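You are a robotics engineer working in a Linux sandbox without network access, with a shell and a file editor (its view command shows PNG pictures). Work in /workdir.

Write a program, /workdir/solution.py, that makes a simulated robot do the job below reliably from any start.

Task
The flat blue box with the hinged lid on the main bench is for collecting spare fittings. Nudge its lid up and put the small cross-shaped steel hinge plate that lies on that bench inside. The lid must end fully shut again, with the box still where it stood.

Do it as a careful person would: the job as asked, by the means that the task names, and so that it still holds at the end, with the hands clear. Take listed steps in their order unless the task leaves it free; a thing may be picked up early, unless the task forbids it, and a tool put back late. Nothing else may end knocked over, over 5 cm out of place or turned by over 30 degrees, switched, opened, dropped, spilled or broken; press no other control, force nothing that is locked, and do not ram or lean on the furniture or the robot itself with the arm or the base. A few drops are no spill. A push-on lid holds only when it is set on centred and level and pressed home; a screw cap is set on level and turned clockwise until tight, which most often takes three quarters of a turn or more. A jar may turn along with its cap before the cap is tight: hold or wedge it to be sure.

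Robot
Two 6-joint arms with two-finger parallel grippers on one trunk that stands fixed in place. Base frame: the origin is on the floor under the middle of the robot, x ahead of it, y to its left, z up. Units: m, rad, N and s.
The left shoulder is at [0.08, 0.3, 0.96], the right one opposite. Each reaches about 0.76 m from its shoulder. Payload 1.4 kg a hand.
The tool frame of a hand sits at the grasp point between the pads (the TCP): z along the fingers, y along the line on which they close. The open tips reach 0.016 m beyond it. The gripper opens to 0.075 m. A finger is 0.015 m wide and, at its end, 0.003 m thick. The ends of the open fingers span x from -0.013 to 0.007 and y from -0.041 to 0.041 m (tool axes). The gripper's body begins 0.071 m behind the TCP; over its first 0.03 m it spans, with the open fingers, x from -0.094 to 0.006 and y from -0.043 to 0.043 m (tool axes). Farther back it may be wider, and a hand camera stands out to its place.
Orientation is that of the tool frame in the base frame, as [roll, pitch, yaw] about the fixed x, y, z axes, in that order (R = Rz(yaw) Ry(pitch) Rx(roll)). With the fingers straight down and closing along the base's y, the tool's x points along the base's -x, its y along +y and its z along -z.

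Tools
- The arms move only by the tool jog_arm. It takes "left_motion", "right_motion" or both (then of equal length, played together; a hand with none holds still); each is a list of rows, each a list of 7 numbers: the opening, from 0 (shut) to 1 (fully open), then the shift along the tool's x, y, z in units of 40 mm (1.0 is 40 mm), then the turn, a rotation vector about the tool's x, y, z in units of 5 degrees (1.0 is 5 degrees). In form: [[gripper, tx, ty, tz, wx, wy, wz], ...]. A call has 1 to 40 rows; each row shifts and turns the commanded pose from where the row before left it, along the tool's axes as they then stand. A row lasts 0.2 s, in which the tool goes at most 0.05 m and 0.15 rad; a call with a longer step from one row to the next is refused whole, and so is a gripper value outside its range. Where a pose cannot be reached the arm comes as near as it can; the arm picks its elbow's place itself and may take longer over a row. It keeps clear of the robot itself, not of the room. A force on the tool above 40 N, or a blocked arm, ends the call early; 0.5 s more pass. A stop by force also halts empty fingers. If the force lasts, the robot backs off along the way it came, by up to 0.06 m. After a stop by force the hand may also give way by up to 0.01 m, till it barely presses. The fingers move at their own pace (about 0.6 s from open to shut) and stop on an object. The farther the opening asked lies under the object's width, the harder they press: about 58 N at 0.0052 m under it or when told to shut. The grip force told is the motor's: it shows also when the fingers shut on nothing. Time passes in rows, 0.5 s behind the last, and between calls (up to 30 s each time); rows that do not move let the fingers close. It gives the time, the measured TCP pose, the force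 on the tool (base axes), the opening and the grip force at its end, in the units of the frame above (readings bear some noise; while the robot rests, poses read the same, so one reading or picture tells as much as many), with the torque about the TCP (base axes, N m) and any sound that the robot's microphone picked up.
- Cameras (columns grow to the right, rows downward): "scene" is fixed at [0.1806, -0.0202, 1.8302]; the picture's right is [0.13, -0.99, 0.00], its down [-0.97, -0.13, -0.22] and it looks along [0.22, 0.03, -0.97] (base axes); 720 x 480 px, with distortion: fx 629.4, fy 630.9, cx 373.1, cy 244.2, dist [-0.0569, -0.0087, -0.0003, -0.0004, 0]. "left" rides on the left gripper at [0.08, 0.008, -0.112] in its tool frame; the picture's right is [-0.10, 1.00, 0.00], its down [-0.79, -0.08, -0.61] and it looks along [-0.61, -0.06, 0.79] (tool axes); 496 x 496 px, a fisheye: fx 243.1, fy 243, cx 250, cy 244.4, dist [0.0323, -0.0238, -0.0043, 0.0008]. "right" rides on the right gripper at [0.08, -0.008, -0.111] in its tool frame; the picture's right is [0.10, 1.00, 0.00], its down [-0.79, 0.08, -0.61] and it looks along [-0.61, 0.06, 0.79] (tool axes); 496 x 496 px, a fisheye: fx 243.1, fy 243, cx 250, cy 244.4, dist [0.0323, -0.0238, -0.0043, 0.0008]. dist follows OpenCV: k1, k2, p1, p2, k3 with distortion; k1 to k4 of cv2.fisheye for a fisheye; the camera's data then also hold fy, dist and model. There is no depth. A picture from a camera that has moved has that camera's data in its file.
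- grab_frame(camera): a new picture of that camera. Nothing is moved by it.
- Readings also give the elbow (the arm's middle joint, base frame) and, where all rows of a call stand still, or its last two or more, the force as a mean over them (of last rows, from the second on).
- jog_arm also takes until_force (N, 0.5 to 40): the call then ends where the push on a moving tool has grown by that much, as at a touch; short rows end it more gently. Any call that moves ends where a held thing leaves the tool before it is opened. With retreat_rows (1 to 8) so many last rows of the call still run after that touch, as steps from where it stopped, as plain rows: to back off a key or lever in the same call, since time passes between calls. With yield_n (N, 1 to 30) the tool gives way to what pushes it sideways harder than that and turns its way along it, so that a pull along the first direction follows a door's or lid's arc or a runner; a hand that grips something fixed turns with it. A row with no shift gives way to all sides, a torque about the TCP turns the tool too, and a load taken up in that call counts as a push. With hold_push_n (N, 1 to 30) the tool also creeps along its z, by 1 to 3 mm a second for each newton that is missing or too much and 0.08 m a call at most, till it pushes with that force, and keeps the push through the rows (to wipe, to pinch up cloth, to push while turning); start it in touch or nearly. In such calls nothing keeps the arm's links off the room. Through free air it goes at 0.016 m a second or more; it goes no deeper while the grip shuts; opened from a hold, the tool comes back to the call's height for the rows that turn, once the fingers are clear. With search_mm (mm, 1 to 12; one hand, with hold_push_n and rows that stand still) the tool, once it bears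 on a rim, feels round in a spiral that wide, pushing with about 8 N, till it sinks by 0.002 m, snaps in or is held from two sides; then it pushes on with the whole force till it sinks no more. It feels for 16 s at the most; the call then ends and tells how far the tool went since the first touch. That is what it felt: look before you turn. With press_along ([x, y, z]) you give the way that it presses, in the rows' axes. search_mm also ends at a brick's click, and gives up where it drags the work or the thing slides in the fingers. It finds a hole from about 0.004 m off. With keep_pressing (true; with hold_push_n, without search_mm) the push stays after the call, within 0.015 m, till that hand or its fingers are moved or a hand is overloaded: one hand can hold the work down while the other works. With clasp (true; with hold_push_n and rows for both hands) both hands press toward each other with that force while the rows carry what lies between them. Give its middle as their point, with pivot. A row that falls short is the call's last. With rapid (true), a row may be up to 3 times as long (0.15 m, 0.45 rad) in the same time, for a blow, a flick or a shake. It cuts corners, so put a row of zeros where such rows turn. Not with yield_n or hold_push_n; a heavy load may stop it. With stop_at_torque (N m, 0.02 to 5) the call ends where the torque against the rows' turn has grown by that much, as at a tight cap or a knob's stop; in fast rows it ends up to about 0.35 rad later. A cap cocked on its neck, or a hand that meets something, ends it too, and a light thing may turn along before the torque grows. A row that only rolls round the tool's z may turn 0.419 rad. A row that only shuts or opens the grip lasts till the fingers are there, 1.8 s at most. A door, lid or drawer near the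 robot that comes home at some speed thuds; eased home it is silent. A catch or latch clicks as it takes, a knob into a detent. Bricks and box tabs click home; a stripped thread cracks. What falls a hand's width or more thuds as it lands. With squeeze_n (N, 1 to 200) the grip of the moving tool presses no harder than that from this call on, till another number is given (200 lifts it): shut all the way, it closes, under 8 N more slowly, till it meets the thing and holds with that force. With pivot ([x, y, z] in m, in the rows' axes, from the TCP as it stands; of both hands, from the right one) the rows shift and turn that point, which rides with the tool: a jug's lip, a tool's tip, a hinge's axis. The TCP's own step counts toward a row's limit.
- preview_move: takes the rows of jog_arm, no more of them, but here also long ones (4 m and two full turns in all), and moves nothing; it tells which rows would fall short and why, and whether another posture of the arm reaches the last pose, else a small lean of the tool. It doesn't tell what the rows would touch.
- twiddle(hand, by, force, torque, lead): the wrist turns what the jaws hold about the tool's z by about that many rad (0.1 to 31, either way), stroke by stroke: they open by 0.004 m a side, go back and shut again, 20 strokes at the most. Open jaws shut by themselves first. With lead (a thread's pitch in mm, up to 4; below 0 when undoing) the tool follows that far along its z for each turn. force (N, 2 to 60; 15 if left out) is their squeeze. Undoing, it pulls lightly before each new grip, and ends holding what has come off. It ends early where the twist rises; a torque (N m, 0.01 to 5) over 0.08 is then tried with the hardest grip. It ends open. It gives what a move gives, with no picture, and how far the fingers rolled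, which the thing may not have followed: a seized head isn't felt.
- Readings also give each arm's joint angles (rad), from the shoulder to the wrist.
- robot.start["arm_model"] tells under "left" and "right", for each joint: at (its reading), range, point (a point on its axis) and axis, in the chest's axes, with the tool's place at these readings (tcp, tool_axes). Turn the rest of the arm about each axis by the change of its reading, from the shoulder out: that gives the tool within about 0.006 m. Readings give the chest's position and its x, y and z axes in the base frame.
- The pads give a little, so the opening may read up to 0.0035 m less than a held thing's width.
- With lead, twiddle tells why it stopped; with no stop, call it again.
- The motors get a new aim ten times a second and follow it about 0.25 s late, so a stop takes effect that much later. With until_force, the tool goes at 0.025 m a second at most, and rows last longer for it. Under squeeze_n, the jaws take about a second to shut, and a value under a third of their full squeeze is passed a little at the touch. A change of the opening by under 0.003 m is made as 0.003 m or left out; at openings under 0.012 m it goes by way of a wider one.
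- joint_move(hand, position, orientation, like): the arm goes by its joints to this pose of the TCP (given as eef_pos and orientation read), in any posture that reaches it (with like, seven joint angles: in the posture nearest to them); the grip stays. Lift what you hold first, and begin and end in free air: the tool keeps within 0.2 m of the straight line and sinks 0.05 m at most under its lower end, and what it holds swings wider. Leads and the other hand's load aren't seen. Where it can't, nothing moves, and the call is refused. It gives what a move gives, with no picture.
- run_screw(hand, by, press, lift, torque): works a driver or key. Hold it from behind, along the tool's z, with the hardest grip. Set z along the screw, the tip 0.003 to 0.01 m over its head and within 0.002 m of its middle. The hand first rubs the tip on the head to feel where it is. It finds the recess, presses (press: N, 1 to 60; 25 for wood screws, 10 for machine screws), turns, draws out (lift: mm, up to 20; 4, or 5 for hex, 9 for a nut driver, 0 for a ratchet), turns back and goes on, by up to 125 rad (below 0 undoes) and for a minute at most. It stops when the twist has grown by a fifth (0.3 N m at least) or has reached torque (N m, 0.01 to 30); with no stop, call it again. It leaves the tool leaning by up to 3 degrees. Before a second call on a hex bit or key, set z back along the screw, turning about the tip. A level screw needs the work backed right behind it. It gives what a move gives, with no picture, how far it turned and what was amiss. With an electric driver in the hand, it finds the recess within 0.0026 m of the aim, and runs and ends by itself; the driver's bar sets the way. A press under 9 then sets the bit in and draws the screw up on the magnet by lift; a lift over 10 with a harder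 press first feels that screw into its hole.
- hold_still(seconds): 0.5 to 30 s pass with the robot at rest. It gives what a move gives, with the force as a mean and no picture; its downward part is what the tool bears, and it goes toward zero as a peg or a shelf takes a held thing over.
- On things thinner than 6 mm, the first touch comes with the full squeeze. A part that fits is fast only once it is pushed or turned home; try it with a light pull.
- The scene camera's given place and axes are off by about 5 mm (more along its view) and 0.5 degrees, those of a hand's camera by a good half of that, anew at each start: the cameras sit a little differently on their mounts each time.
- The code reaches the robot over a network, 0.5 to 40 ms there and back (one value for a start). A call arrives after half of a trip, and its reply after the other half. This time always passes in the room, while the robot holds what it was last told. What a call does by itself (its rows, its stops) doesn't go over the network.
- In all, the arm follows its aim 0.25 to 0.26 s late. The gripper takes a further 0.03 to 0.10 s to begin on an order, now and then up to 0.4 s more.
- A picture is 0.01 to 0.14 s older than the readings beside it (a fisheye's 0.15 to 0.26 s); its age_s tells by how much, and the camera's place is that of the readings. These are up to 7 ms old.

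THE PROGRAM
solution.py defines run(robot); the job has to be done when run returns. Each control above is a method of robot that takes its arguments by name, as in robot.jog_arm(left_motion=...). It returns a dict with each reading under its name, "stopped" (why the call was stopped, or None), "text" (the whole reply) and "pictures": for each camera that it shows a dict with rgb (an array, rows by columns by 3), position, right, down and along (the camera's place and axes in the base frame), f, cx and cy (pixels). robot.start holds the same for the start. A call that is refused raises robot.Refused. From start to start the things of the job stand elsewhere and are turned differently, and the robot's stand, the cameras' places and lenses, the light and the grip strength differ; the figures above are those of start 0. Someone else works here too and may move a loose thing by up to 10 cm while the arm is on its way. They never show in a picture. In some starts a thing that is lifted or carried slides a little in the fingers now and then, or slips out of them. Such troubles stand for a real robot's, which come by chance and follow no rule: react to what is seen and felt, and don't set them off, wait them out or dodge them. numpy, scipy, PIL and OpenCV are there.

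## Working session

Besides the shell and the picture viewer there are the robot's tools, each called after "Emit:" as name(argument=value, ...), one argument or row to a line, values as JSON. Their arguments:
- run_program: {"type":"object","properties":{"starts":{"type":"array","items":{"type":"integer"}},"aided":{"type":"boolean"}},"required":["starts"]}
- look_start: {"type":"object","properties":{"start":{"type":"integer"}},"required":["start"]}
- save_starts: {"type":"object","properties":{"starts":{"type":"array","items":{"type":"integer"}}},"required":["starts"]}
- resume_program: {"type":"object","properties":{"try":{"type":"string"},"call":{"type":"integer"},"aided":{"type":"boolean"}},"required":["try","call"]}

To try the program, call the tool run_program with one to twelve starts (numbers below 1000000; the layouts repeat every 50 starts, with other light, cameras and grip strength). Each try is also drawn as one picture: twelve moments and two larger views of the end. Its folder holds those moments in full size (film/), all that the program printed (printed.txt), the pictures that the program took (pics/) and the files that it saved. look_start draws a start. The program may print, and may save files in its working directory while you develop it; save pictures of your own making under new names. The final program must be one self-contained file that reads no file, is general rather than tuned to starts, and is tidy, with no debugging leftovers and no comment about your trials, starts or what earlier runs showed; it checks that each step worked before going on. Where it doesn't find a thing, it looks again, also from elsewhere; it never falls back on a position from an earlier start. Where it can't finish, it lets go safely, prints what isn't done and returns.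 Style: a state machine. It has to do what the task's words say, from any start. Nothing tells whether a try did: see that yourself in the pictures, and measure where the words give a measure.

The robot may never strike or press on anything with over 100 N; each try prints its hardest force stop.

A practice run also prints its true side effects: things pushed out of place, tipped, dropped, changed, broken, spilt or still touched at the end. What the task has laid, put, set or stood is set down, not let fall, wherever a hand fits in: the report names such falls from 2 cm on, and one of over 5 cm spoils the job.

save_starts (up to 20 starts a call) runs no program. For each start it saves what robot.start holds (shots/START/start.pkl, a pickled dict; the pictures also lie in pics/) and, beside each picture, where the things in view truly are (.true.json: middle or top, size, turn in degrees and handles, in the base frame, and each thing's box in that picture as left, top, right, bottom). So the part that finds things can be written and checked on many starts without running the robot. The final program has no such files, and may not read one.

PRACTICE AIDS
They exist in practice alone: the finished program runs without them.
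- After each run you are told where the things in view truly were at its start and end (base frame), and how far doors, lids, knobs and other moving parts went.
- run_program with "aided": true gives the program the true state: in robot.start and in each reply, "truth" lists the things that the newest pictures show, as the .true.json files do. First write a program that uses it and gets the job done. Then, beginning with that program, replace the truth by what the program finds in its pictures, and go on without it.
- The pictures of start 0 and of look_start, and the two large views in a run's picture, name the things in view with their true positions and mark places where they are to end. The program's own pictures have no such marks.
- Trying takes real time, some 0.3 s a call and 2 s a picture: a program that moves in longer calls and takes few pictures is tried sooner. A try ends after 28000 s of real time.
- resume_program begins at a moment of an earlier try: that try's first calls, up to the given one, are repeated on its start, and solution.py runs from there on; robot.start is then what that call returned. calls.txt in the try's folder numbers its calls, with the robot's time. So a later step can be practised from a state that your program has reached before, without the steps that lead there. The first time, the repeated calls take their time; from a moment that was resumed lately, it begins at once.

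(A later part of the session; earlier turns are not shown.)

View /workdir/dev/m0.png

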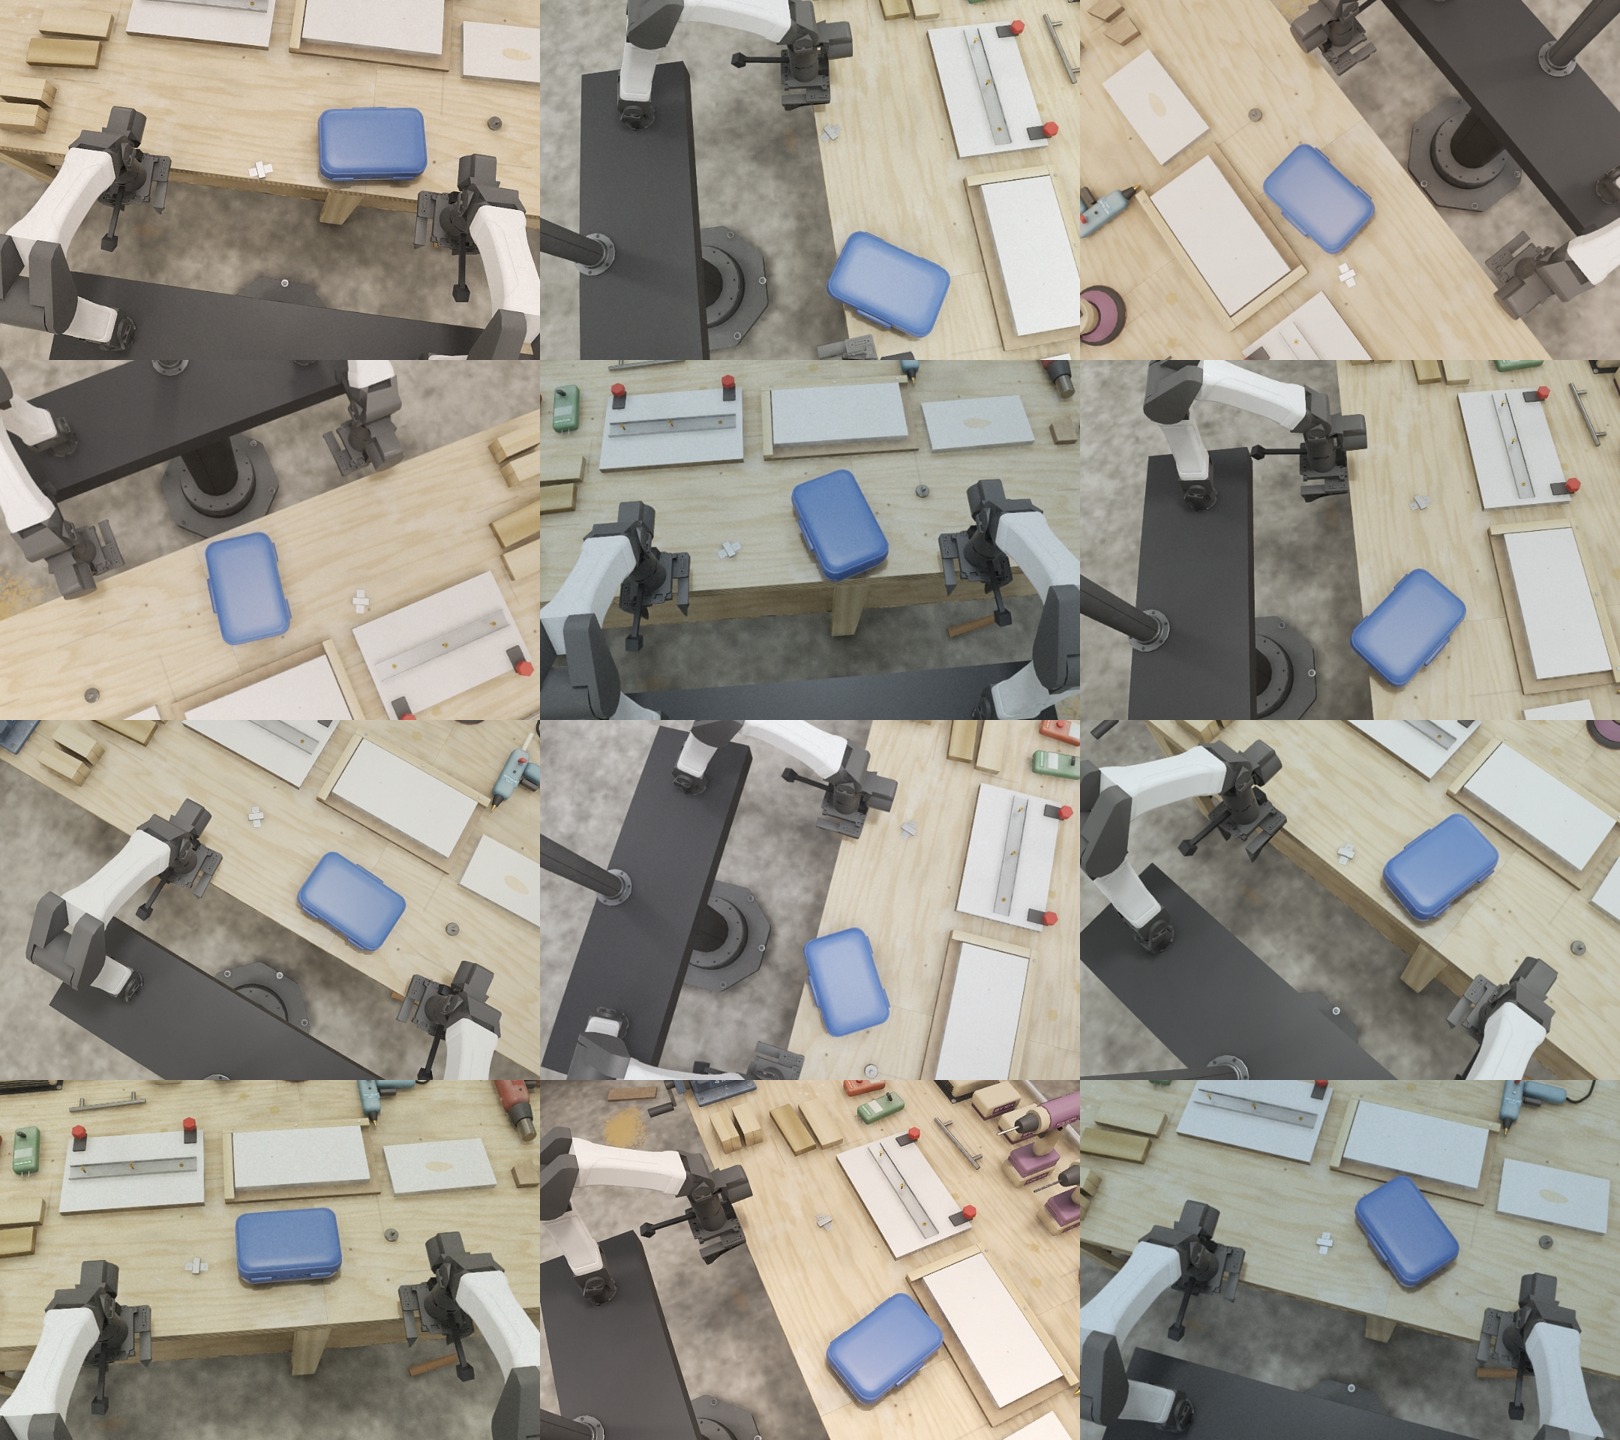

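View /workdir/dev/m1.png

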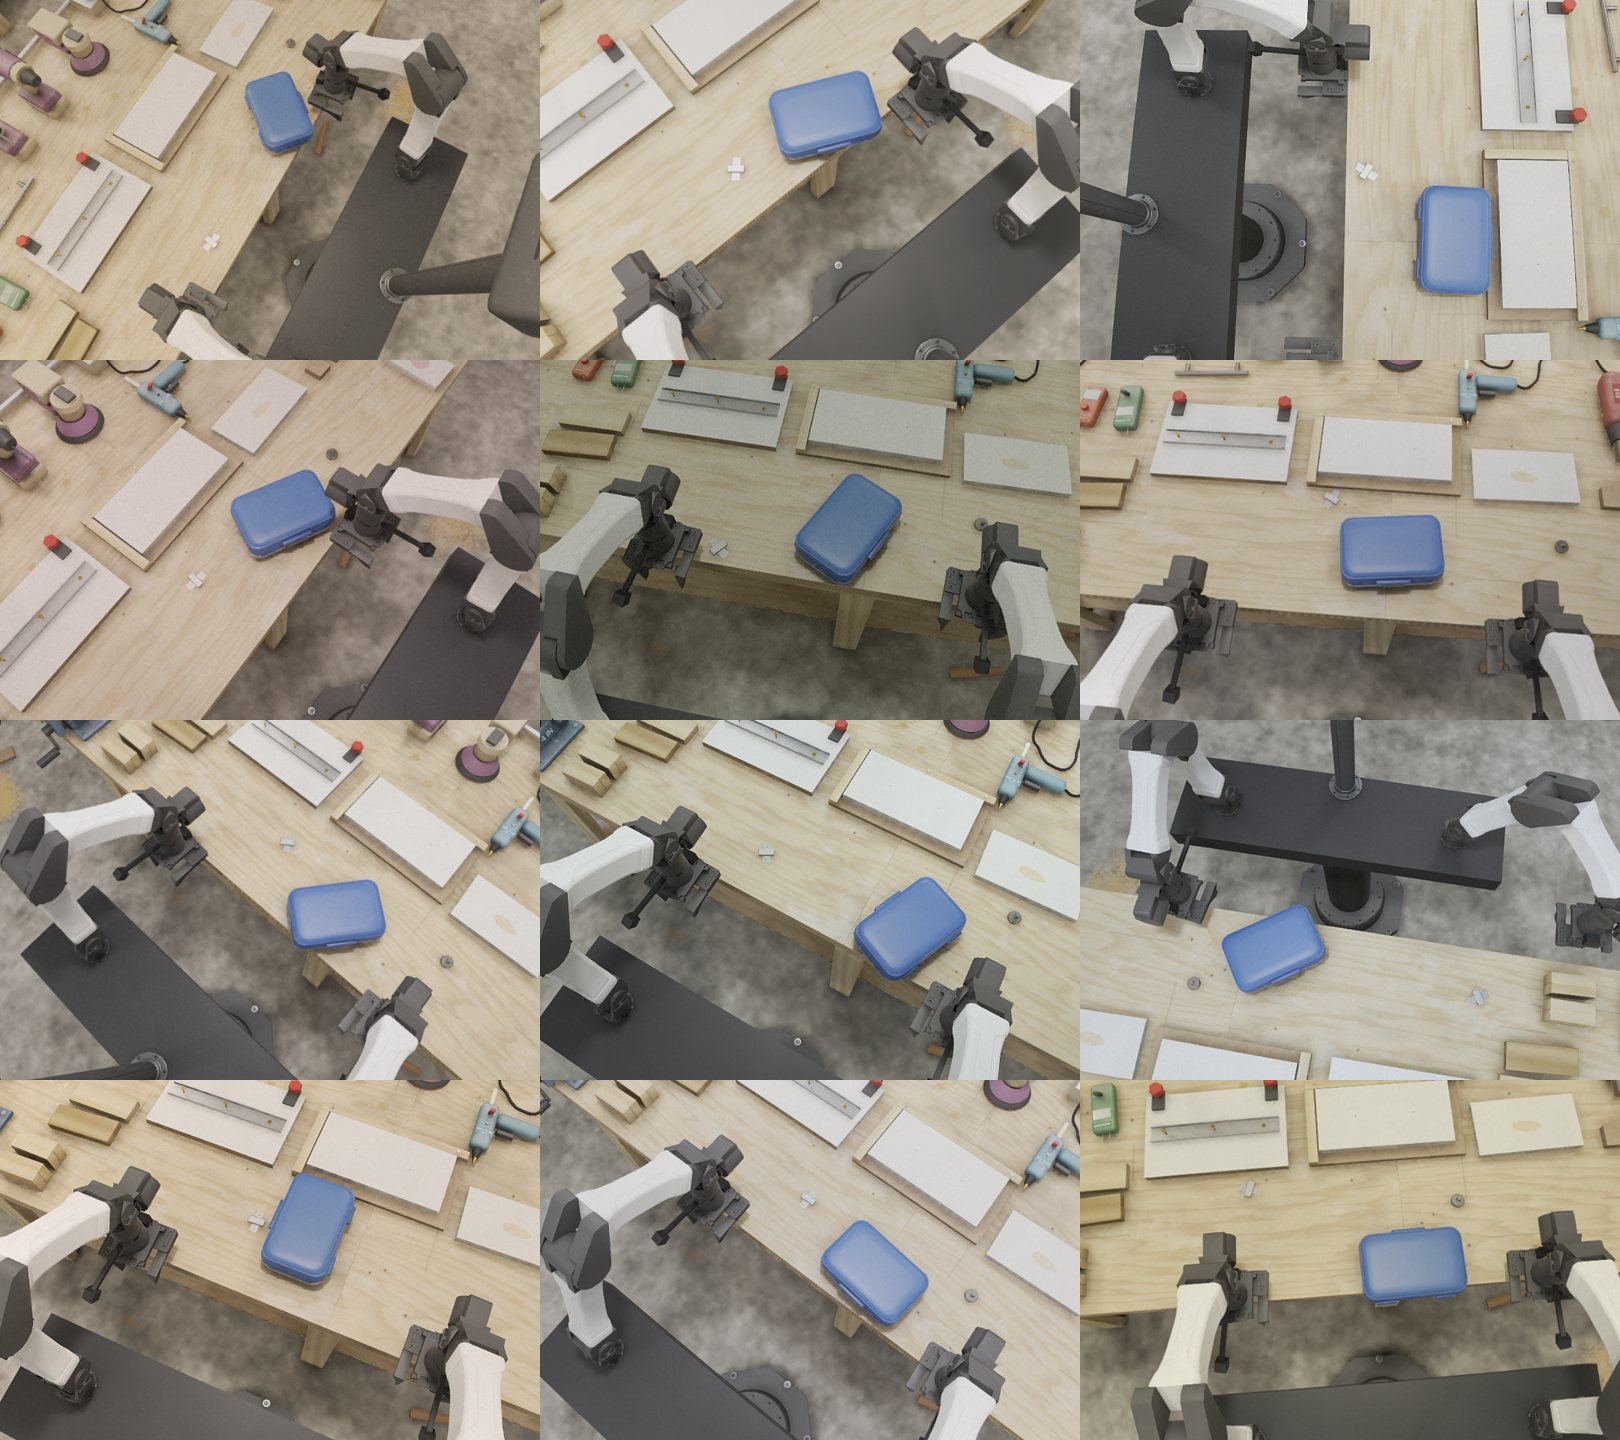

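```bash
cd /workdir; cat > dev/crops.py <<'E'
import json,pickle,os,numpy as np
from PIL import Image
im=Image.new('RGB',(1600,1200))
for i,s in enumerate([0,1,3,4,9,10,13,17,20,21,24,25]):
    d=pickle.load(open(f'shots/{s}/start.pkl','rb'))
    t=json.load(open(f'shots/{s}/pics/000_scene.true.json'))['things']
    b=[x for x in t if x['name']=='lunch box lid'][0]['box']
    c=((b[0]+b[2])//2,(b[1]+b[3])//2)
    im.paste(Image.fromarray(d['pictures']['scene']['rgb']).crop((c[0]-90,c[1]-90,c[0]+90,c[1]+90)).resize((400,400),Image.BICUBIC),(400*(i%4),400*(i//4)))
im.save('dev/c.png')
im=Image.new('RGB',(1600,800))
for i,s in enumerate(range(50)):
    d=pickle.load(open(f'shots/{s}/start.pkl','rb'))
    t=json.load(open(f'shots/{s}/pics/000_scene.true.json'))['things']
    b=[x for x in t if x['name']=='hinge plate'][0].get('box',[0,0,0,0])
    c=((b[0]+b[2])//2,(b[1]+b[3])//2)
    im.paste(Image.fromarray(d['pictures']['scene']['rgb']).crop((c[0]-32,c[1]-32,c[0]+32,c[1]+32)).resize((160,160),Image.BICUBIC),(160*(i%10),160*(i//10)))
im.save('dev/p.png')
E
python3 dev/crops.py
```

```text
(no output)
```

View /workdir/dev/c.png

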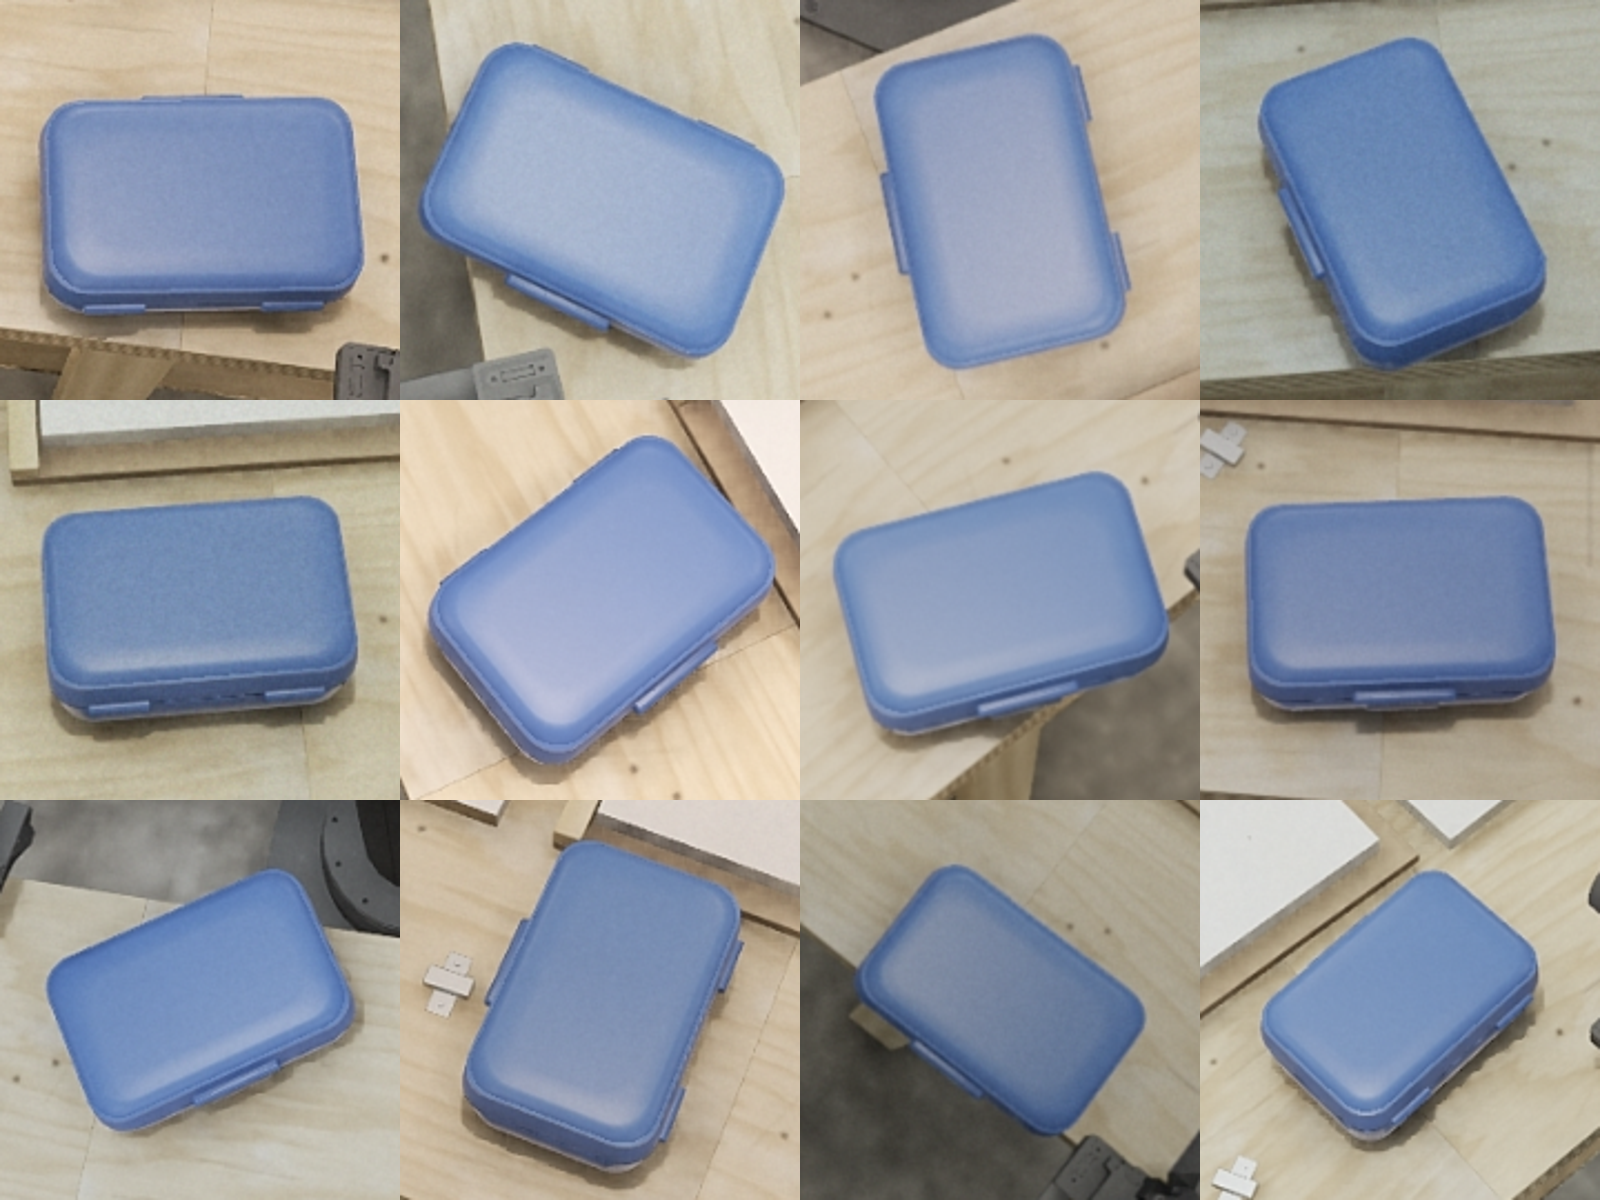

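View /workdir/dev/p.png

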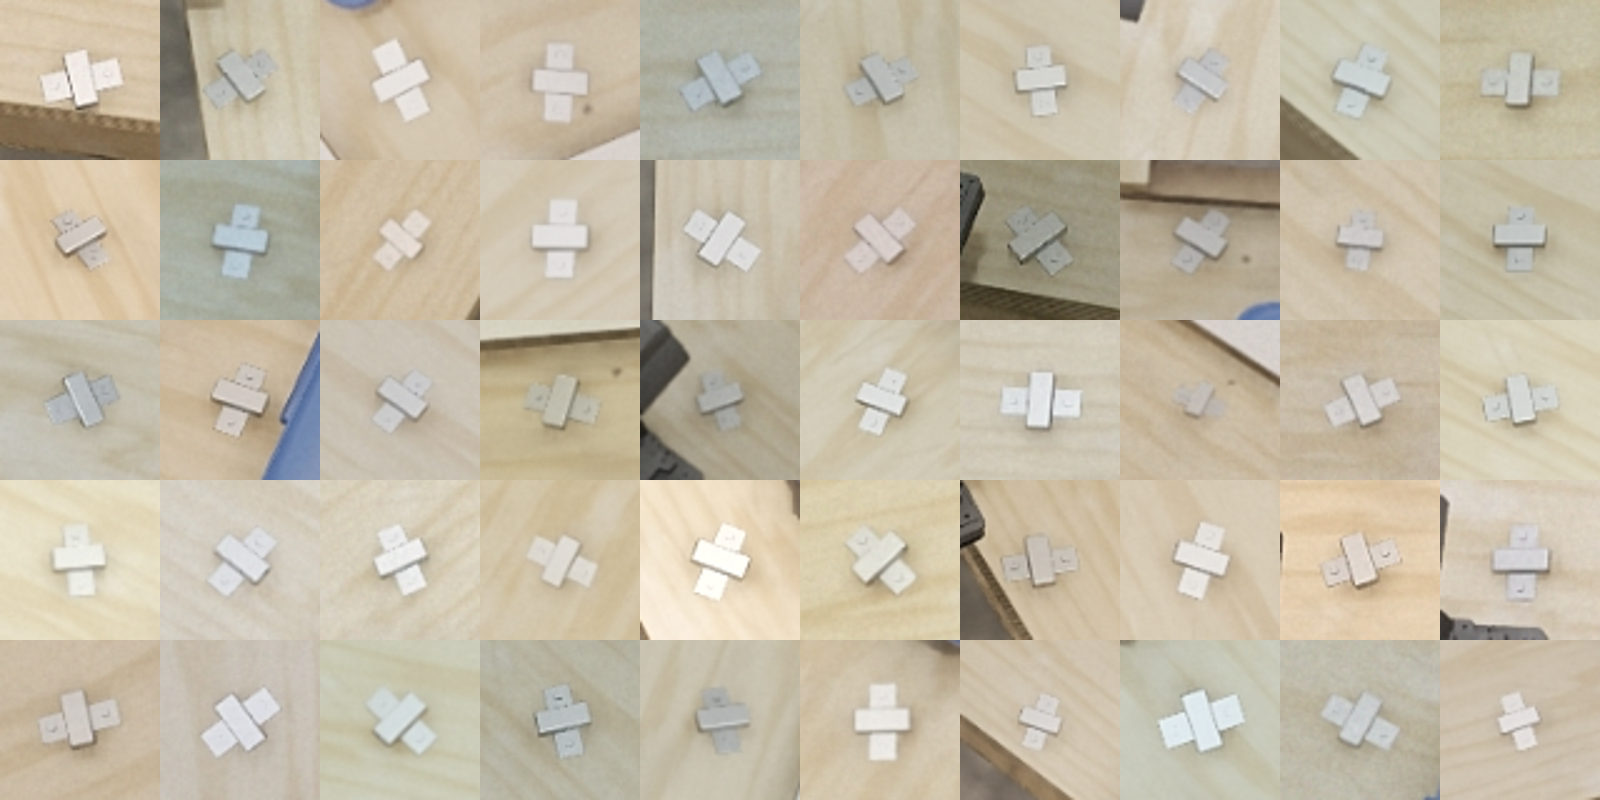

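```bash
cd /workdir; cat > dev/kin0.py <<'E'
import pickle,numpy as np
from scipy.spatial.transform import Rotation as Rot
np.set_printoptions(precision=4,suppress=True)
for s in (0,1,2):
  d=pickle.load(open(f'shots/{s}/start.pkl','rb'))
  for h in ('left','right'):
    m=d['arm_model'][h]
    q0=np.array([0,0,0,np.pi/2,np.pi/2,np.pi/2,0])
    T=np.eye(4); pts=[];axs=[]
    for i in range(7):
        a=np.array(m['axis'][i]);p=np.array(m['point'][i])
        pts.append(T[:3,:3]@p+T[:3,3]);axs.append(T[:3,:3]@a)
        R=Rot.from_rotvec(a*(q0[i]-m['at'][i])).as_matrix()
        M=np.eye(4);M[:3,:3]=R;M[:3,3]=p-R@p
        T=T@M
    print(s,h);print(np.c_[np.array(pts),np.array(axs)]); print(T[:3,:3]@m['tcp']+T[:3,3]); print(T[:3,:3]@np.array(m['tool_axes']).T)
    print(d[h+'_eef_pos'],d['chest position'])
E
python3 dev/kin0.py
```

```text
0 left
[[ 0.06    0.3    -0.0409  0.      0.     -1.    ]
 [ 0.08    0.3     0.      0.0001  1.      0.    ]
 [ 0.08    0.3     0.      0.      0.      0.    ]
 [ 0.0799  0.3     0.264   0.0001  1.      0.    ]
 [ 0.325   0.2999  0.3241  0.0001  1.      0.    ]
 [ 0.3644  0.2999  0.2501  1.     -0.0001  0.0002]
 [ 0.325   0.3     0.2148 -0.0001  0.0001  1.    ]]
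[0.281  0.3    0.0837]
[[-1.      0.      0.0001]
 [ 0.      1.     -0.0001]
 [-0.0001 -0.     -1.    ]]
[0.3075, 0.298, 0.8853] [-0.0001, -0.0001, 0.96]
0 right
[[ 0.06   -0.3    -0.0409  0.      0.      1.    ]
 [ 0.08   -0.2999  0.     -0.0001  1.      0.    ]
 [ 0.08   -0.2999  0.      0.      0.      0.    ]
 [ 0.08   -0.3     0.264  -0.0001  1.     -0.    ]
 [ 0.325  -0.2999  0.324  -0.0001  1.     -0.    ]
 [ 0.3645 -0.2999  0.2501 -1.     -0.0001 -0.0002]
 [ 0.325  -0.2999  0.2147  0.0002 -0.     -1.    ]]
[ 0.2811 -0.3     0.0838]
[[-1.     -0.0002  0.0002]
 [-0.0002  1.     -0.    ]
 [-0.0002 -0.     -1.    ]]
[0.3063, -0.3018, 0.8845] [-0.0001, -0.0001, 0.96]
1 left
[[ 0.06    0.3    -0.0409  0.      0.     -1.    ]
 [ 0.08    0.2999  0.     -0.      1.      0.    ]
 [ 0.08    0.2999  0.      0.      0.      0.    ]
 [ 0.08    0.3     0.264  -0.      1.     -0.    ]
 [ 0.325   0.3     0.324  -0.      1.     -0.    ]
 [ 0.3645  0.3     0.25    1.      0.      0.0001]
 [ 0.325   0.3     0.2147 -0.      0.      1.    ]]
[0.281  0.3    0.0837]
[[-1.      0.0001  0.    ]
 [ 0.0001  1.     -0.    ]
 [-0.     -0.0001 -1.    ]]
[0.3972, 0.3005, 0.8859] [-0.0001, -0.0, 0.9599]
1 right
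[[ 0.06   -0.3    -0.0409  0.      0.      1.    ]
 [ 0.08   -0.3     0.      0.      1.      0.    ]
 [ 0.08   -0.3     0.      0.      0.      0.    ]
 [ 0.08   -0.3     0.264   0.      1.      0.    ]
 [ 0.325  -0.3     0.3239  0.      1.      0.    ]
 [ 0.3645 -0.3001  0.25   -1.      0.      0.0001]
 [ 0.325  -0.3     0.2146 -0.0001 -0.0001 -1.    ]]
[ 0.2811 -0.3     0.0837]
[[-1.      0.     -0.0001]
 [ 0.0001  1.     -0.0001]
 [ 0.0001 -0.0001 -1.    ]]
[0.3979, -0.3028, 0.8844] [-0.0001, -0.0, 0.9599]
2 left
[[ 0.06    0.3    -0.0409  0.      0.     -1.    ]
 [ 0.08    0.3     0.      0.      1.      0.    ]
 [ 0.08    0.3     0.      0.      0.      0.    ]
 [ 0.08    0.3     0.264   0.      1.     -0.    ]
 [ 0.325   0.3     0.324   0.      1.      0.    ]
 [ 0.3645  0.3     0.25    1.     -0.      0.    ]
 [ 0.325   0.3     0.2147 -0.      0.      1.    ]]
[0.2809 0.3    0.0837]
[[-1.  0.  0.]
 [ 0.  1. -0.]
 [ 0. -0. -1.]]
[0.306, 0.3013, 0.8845] [0.0001, -0.0, 0.96]
2 right
[[ 0.06   -0.3    -0.0409  0.      0.      1.    ]
 [ 0.08   -0.3    -0.     -0.0001  1.      0.    ]
 [ 0.08   -0.3    -0.      0.      0.      0.    ]
 [ 0.0801 -0.3     0.264  -0.0001  1.     -0.    ]
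 [ 0.325  -0.3     0.3239 -0.0001  1.     -0.    ]
 [ 0.3645 -0.2999  0.25   -1.     -0.0001  0.    ]
 [ 0.325  -0.3     0.2146 -0.     -0.0001 -1.    ]]
[ 0.281  -0.3     0.0837]
[[-1.     -0.0002 -0.    ]
 [-0.0002  1.     -0.0001]
 [ 0.     -0.0001 -1.    ]]
[0.3057, -0.3017, 0.8842] [0.0001, -0.0, 0.96]
```

```bash
cd /workdir; cat > dev/kin.py <<'E'
import numpy as np
from scipy.spatial.transform import Rotation as Rot
def rx(a): c,s=np.cos(a),np.sin(a); return np.array([[1,0,0],[0,c,-s],[0,s,c]])
def ry(a): c,s=np.cos(a),np.sin(a); return np.array([[c,0,s],[0,1,0],[-s,0,c]])
def rz(a): c,s=np.cos(a),np.sin(a); return np.array([[c,-s,0],[s,c,0],[0,0,1]])
R0=np.diag([-1.,1,-1])
LO=np.array([-2.583,-1.536,0.035,-1.536,0.035,-2.059]);HI=np.array([3.019,2.059,3.054,1.536,3.107,2.059])
L1=0.264;L2=np.hypot(.245,.06);A2=np.arctan2(.06,.245);L3=0.074;WT=np.array([0.044,0,0.1663])
def wrap(a): return (a+np.pi)%(2*np.pi)-np.pi
def fk(hand,q):
    s=1 if hand=='right' else -1
    b=np.array([0.06,-0.3*s,0.96]);Z=rz(s*q[0])
    sh=b+Z@[0.02,0,0];el=sh+Z@ry(q[1])@[0,0,L1]
    j5=el+Z@ry(q[1]+q[2]-np.pi/2)@[.245,0,.06]
    P=Z@ry(q[1]+q[2]+q[3]-np.pi);w=j5+P@[0,0,-L3]
    R=P@rx(-s*(q[4]-np.pi/2))@rz(-s*q[5])@R0
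    return w+R@WT,R,(sh,el,j5,w)
def ik(hand,p,R):
    s=1 if hand=='right' else -1
    w=p-R@WT-np.array([0.06,-0.3*s,0.96]);yaw=np.arctan2(w[1],w[0])
    M=rz(-yaw)@R@R0
    a6=np.arcsin(np.clip(-M[1,2],-1,1));ph=np.arctan2(M[0,2],M[2,2]);a7=np.arctan2(M[1,0],M[1,1])
    r=np.hypot(w[0],w[1])-0.02+L3*np.sin(ph);h=w[2]+L3*np.cos(ph)
    D=np.hypot(r,h);c=(D*D-L1*L1-L2*L2)/(2*L1*L2)
    if abs(c)>1: return None,-(D-L1-L2)*5
    e=np.arccos(c);q2=np.arctan2(r,h)-np.arctan2(L2*np.sin(e),L1+L2*c);q4=e+A2
    q=np.array([s*yaw,q2,q4,wrap(ph+np.pi-q2-q4),np.pi/2-s*a6,-s*a7])
    return q,min((q-LO).min(),(HI-q).min(),e)
if __name__=='__main__':
    import pickle
    d=pickle.load(open('shots/1/start.pkl','rb'))
    for h in('left','right'):
        q=np.delete(d[h+'_joint angles'],2);p,R,_=fk(h,q)
        print(p,d[h+'_eef_pos'],Rot.from_matrix(R).as_euler('xyz'),d[h+'_orientation'],ik(h,p,R),q)
        q=np.array([.3,.5,1.7,.4,1.1,-.8]);p,R,_=fk(h,q);print(ik(h,p,R))
E
python3 dev/kin.py
python3 - <<'E'
import pickle
from PIL import Image
im=Image.new('RGB',(1488,992))
for i,s in enumerate([12,24,15,30,28,43]):
    d=pickle.load(open(f'/workdir/shots/{s}/start.pkl','rb'))
    im.paste(Image.fromarray(d['pictures']['right']['rgb']).rotate(180),(496*(i%3),496*(i//3)))
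im.save('/workdir/dev/c.png')
E
```

```text
[0.39694635 0.30001261 0.88600447] [0.3972, 0.3005, 0.8859] [-3.13480114e+00  1.61303522e-03 -3.14159259e+00] [-3.135, 0.002, 3.142] (array([-0.003,  0.464,  1.627,  1.049,  1.564, -0.003]), np.float64(0.48700000000000054)) [-0.003  0.464  1.627  1.049  1.564 -0.003]
(array([ 0.3,  0.5,  1.7,  0.4,  1.1, -0.8]), np.float64(1.0650000000000002))
[ 0.39752579 -0.30301762  0.88432112] [0.3979, -0.3028, 0.8844] [-3.13438423e+00  1.57103562e-03  3.13959258e+00] [-3.134, 0.004, 3.141] (array([-0.005,  0.468,  1.628,  1.044,  1.578, -0.003]), np.float64(0.4920000000000013)) [-0.005  0.468  1.628  1.044  1.578 -0.003]
(array([ 0.3,  0.5,  1.7,  0.4,  1.1, -0.8]), np.float64(1.0650000000000002))
```

View /workdir/dev/c.png

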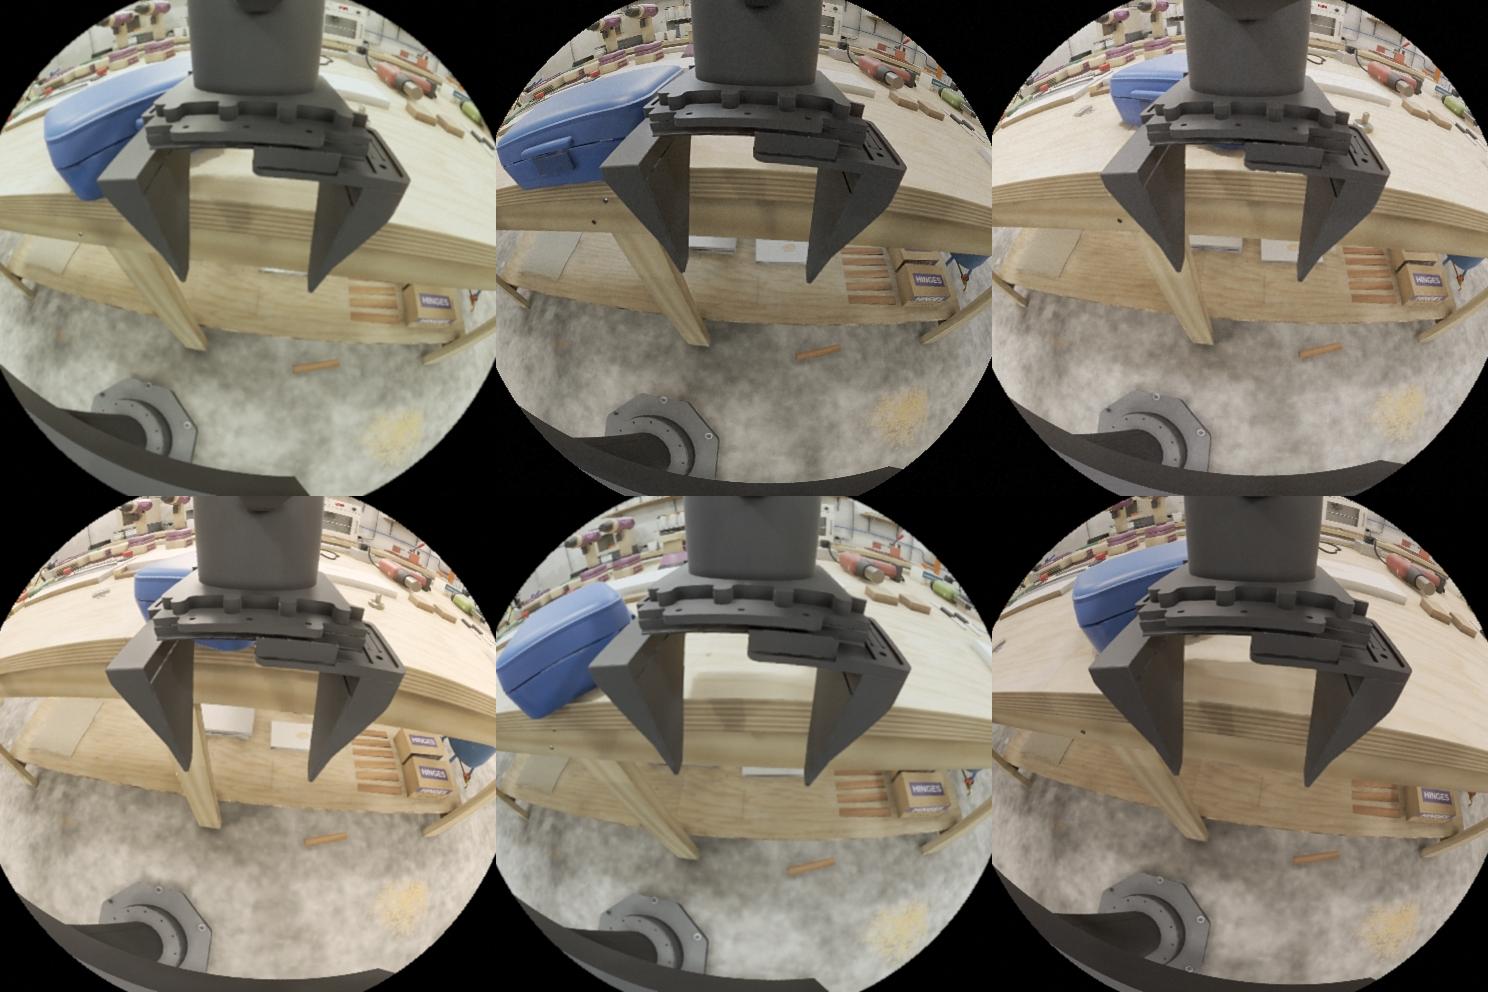

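```bash
cd /workdir; cat > dev/harness.py <<'E'
import pickle, time
np.set_printoptions(precision=4,suppress=True,linewidth=200)
class H:
    def __init__(s,robot):
        s.r=robot;s.last=robot.start;s.log=[('start',{},robot.start)]
        s.cmd={h:s.pose(h) for h in('left','right')};s.g={h:min(1,robot.start[h+'_gripper_width']/0.075) for h in('left','right')}
    def pose(s,h): return np.array(s.last[h+'_eef_pos']),Rot.from_euler('xyz',s.last[h+'_orientation']).as_matrix()
    def call(s,name,**k):
        o=getattr(s.r,name)(**k);s.log.append((name,k,o))
        if 'left_eef_pos' in o: s.last=o
        return o
    def save(s): pickle.dump(s.log,open('log.pkl','wb'))
    def rows(s,h,way,g=None,step=0.03,turn=0.12):
        p,R=s.cmd[h];out=[]
        if g is not None: s.g[h]=g
        for p1,R1 in way:
            p1=np.array(p1,float)
            rv=Rot.from_matrix(R.T@R1).as_rotvec()
            n=int(max(1,np.ceil(np.linalg.norm(p1-p)/step),np.ceil(np.linalg.norm(rv)/turn)))
            dp=(p1-p)/n
            for i in range(n):
                out.append([s.g[h],*(R.T@dp/0.04),*(rv/n/np.radians(5))]);R=R@Rot.from_rotvec(rv/n).as_matrix()
            p=p1
        s.cmd[h]=(p,R)
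        return [[float(x) for x in r] for r in out]
    def go(s,h,way,g=None,step=0.03,turn=0.12,tail=0,**k):
        rows=s.rows(h,way,g,step,turn)+[[s.g[h],0,0,0,0,0,0]]*tail
        for i in range(0,len(rows),40):
            o=s.call('jog_arm',**{h+'_motion':rows[i:i+40]},**k)
            if o['stopped']: break
        s.rep(h,o);return o
    def jm(s,h,p,R):
        o=s.call('joint_move',hand=h,position=[float(x) for x in p],orientation=[float(x) for x in Rot.from_matrix(R).as_euler('xyz')])
        s.cmd[h]=(np.array(p,float),R);s.rep(h,o);return o
    def rep(s,h,o):
        p,R=s.pose(h);pc,Rc=s.cmd[h]
        print(len(s.log)-1,h,'t',o['time_s'],'p',p,'err mm',((p-pc)*1e3).round(1),'deg',np.degrees(Rot.from_matrix(R@Rc.T).as_rotvec()).round(1),'F',o[h+'_ft_force'],'w',o[h+'_gripper_width'],'stop',o['stopped'],list(o.get('pictures',{})),s.lid(o))
    def lid(s,o):
        t=o.get('truth')
        if not t: return ''
        if isinstance(t,dict): t=t.get('things',t)
        try: return [(x.get('now'),) if x['name']=='lunch box lid' else (x['centre'],x['yaw'],x['tilt']) for x in t if x['name'].startswith('lunch') and 'centre' in x]
        except Exception as e: return str(t)[:300]
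    def thing(s,name,o=None):
        t=(o or s.r.start)['truth']
        return [x for x in t if x['name']==name and 'centre' in x][0]
def frame(z,x):
    z=np.array(z,float);z/=np.linalg.norm(z);x=np.array(x,float);x=x-z*(x@z);x/=np.linalg.norm(x)
    return np.c_[x,np.cross(z,x),z]
E
cat > dev/e1.py <<'E'
def run(robot):
    h=H(robot)
    print(robot.start['truth'])
    try:
        for a in('left','right'):
            p,R=h.cmd[a];o=h.go(a,[(p+[0,0,.15],R)])
        print(o['text']);print(o.keys())
        for i in range(3): h.go('right',[h.cmd['right']])
        B=h.thing('lunch box');c=np.array(B['centre']);print(B)
        # tool pointing forward/down, camera above
        for (hand,p,z,x) in [('right',c+[-.02,-.19,.06],[.3,.8,-.6],[0,0,1]),('right',c+[-.12,-.15,.05],[.5,.7,-.6],[0,0,1]),
                             ('right',c+[-.16,-.02,.08],[.3,.2,-.9],[-1,0,0]),('right',c+[-.12,-.0,.02],[.3,.2,-.9],[-1,0,0]),('right',c+[-.11,-.0,.03],[.6,.5,-.6],[-1,0,-1]),
                             ('left',c+[-.07,.17,.03],[.6,-.5,-.6],[-1,0,-1])]:
            R=frame(z,x);q,m=ik(hand,p,R);print('ik',q,m)
            if m<0.02: continue
            pc,Rc=h.cmd[hand]
            h.go(hand,[(np.r_[pc[:2],1.08],Rc)])
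            h.jm(hand,np.r_[p[:2],1.08],R)
            o=h.go(hand,[(p,R)],g=0.0 if hand=='right' else 1.0)
            o=h.call('grab_frame',camera=hand)
        print(o['text']);print(o.keys())
    finally: h.save()
E
cat > dev/mk.sh <<'E'
#!/bin/bash
cd /workdir; (sed '/^if __name__/,$d' dev/kin.py; cat dev/harness.py dev/$1) > solution.py
E
chmod +x dev/mk.sh; dev/mk.sh e1.py; cd dev; python3 -c "
from kin import *
exec(open('harness.py').read())
c=np.array([0.536, -0.06, 0.901])
for (hand,p,z,x) in [('right',c+[-.02,-.19,.06],[.3,.8,-.6],[0,0,1]),('right',c+[-.12,-.15,.05],[.5,.7,-.6],[0,0,1]),
                             ('right',c+[-.16,-.02,.08],[.3,.2,-.9],[-1,0,0]),('right',c+[-.12,-.0,.02],[.3,.2,-.9],[-1,0,0]),('right',c+[-.11,-.0,.03],[.6,.5,-.6],[-1,0,-1]),
                             ('left',c+[-.07,.17,.03],[.6,-.5,-.6],[-1,0,-1])]: print(ik(hand,p,frame(z,x)))
"
```

```text
(array([-0.248 ,  0.5765,  1.5894,  0.8195,  0.6209,  1.762 ]), np.float64(0.29698470650728437))
(array([-0.1569,  0.0146,  2.4413,  0.1159,  0.747 ,  2.2886]), np.float64(-0.2296352592652835))
(array([0.5378, 0.2177, 1.5949, 0.9484, 1.5521, 0.5762]), np.float64(0.5875726022289514))
(array([0.5295, 0.4115, 1.5771, 0.7725, 1.5491, 0.5685]), np.float64(0.7635115565244202))
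(array([ 0.4842,  0.116 ,  2.1599, -0.0392,  1.4043,  0.3403]), np.float64(0.8941406167368977))
(array([0.3046, 0.1813, 2.0764, 0.0063, 1.2644, 0.2243]), np.float64(0.9775949651618787))
```

Emit:
run_program(
  starts=[22],
  aided=true,
)

```text
start 22: the program ran to its end; ended at 25 s after 25 calls; force stops 0; side effects: none; picture: runs/004_start22/film.png
truly, at the start (base frame, m): hinge plate middle [0.598, 0.165, 0.884], turned 180.0 degrees; round knob middle [0.635, -0.258, 0.892], turned 90.0 degrees; lunch box middle [0.536, -0.06, 0.901], turned -97.0 degrees; lunch box lid middle [0.533, -0.06, 0.947], turned to -0.0 degrees (shut 0.0, open 105.0); freshly glued block middle [0.51, 0.69, 0.905], turned -88.0 degrees; filled trim board middle [0.8, -0.35, 0.889], turned -88.0 degrees; freshly glued block middle [0.57, 0.69, 0.905], turned -90.0 degrees; dark pine sample middle [0.675, 0.64, 0.89], turned -87.0 degrees; mitred return piece middle [0.77, -0.55, 0.889], turned -90.0 degrees; middle runner screw middle [0.84, 0.35, 0.91], slid to 0.0 (shut 0.0, open 0.014)
truly, at the end (base frame, m): hinge plate middle [0.598, 0.165, 0.884], turned 180.0 degrees; lunch box lid middle [0.533, -0.06, 0.947], turned to -0.0 degrees (shut 0.0, open 105.0); lunch box middle [0.536, -0.06, 0.901], turned -97.0 degrees; round knob middle [0.635, -0.258, 0.892], turned 90.0 degrees; marked drawer front middle [0.84, -0.03, 0.901], turned -90.0 degrees; middle runner screw middle [0.84, 0.35, 0.91], slid to 0.0 (shut 0.0, open 0.014)
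truly, parts that move: lunch box lid turns from 0 (shut) to 105 (open) degrees: -0 at the start, -0 to -0 on the way, -0 at the end; middle runner screw slides from 0 (shut) to 14 (open) mm: 0 at the start, 0 to 0 on the way, 0 at the end
0.536, -0.06, 0.901], -97.0, 0)]
ik [-0.1569  0.0146  2.4413  0.1159  0.747   2.2886] -0.2296352592652835
ik [0.5378 0.2177 1.5949 0.9484 1.5521 0.5762] 0.5875726022289514
10 right t 10.2 p [ 0.5157 -0.2498  1.0689] err mm [ -0.3   0.2 -11.1] deg [-0.2  1.1  0. ] F [-1.4, 0.9, -2.5] w 0.0 stop None [] [(-0.0,), ([0.536, -0.06, 0.901], -97.0, 0)]
11 right t 11.4 p [ 0.379  -0.0781  1.0744] err mm [ 3.   1.9 -5.6] deg [ 0.1  0.4 -0.4] F [5.1, 2.1, 1.2] w 0.0 stop None [] [(-0.0,), ([0.536, -0.06, 0.901], -97.0, 0)]
12 right t 12.7 p [ 0.3755 -0.078   0.9782] err mm [-0.5  2.  -2.8] deg [-0.   0.7 -0.1] F [0.5, 0.7, 0.7] w 0.0 stop None [] [(-0.0,), ([0.536, -0.06, 0.901], -97.0, 0)]
ik [0.5295 0.4115 1.5771 0.7725 1.5491 0.5685] 0.7635115565244202
14 right t 14.0 p [ 0.3749 -0.0797  1.082 ] err mm [-1.1  0.3  2. ] deg [ 0.3 -0.   0.2] F [-6.3, -4.8, -6.0] w 0.0 stop None [] [(-0.0,), ([0.536, -0.06, 0.901], -97.0, 0)]
15 right t 15.0 p [ 0.4139 -0.0586  1.0824] err mm [-2.1  1.4  2.4] deg [ 0.4 -0.3  0.1] F [-7.5, -5.3, -6.8] w 0.0 stop None [] [(-0.0,), ([0.536, -0.06, 0.901], -97.0, 0)]
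16 right t 16.7 p [ 0.4161 -0.0584  0.9218] err mm [0.1 1.6 0.8] deg [0.1 0.1 0.1] F [3.9, 2.2, 1.7] w 0.0 stop None [] [(-0.0,), ([0.536, -0.06, 0.901], -97.0, 0)]
ik [ 0.4842  0.116   2.1599 -0.0392  1.4043  0.3403] 0.8941406167368977
18 right t 18.5 p [ 0.4148 -0.06    1.0804] err mm [-1.2  0.   0.4] deg [ 0.2 -0.2  0.1] F [-7.3, -3.7, -7.5] w 0.0 stop None [] [(-0.0,), ([0.536, -0.06, 0.901], -97.0, 0)]
19 right t 19.8 p [ 0.4262 -0.0585  1.0769] err mm [ 0.2  1.5 -3.1] deg [-0.2  0.3 -0.3] F [5.3, 1.4, 3.2] w 0.0 stop None [] [(-0.0,), ([0.536, -0.06, 0.901], -97.0, 0)]
20 right t 21.3 p [ 0.426  -0.0575  0.9353] err mm [-0.   2.5  4.3] deg [ 0.2 -0.6 -0.4] F [-3.9, -0.6, 1.6] w 0.0 stop None [] [(-0.0,), ([0.536, -0.06, 0.901], -97.0, 0)]
ik [0.3046 0.1813 2.0764 0.0063 1.2644 0.2243] 0.9775949651618787
22 left t 22.0 p [0.3954 0.3024 1.0107] err mm [ -2.2  -0.2 -69.3] deg [ 0.  -0.2  0. ] F [-2.4, -0.5, -1.9] w 0.075 stop None [] [(-0.0,), ([0.536, -0.06, 0.901], -97.0, 0)]
23 left t 23.1 p [0.4684 0.1112 1.079 ] err mm [ 2.4  1.2 -1. ] deg [0.4 0.2 0.3] F [5.9, -0.5, 4.3] w 0.075 stop None [] [(-0.0,), ([0.536, -0.06, 0.901], -97.0, 0)]
24 left t 24.6 p [0.4679 0.1112 0.9372] err mm [1.9 1.2 6.2] deg [ 0.1 -0.5  0.3] F [1.2, 0.2, 2.8] w 0.075 stop None [] [(-0.0,), ([0.536, -0.06, 0.901], -97.0, 0)]
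taken
dict_keys(['stopped', 'text', 'taken', 'truth', 'pictures'])
```

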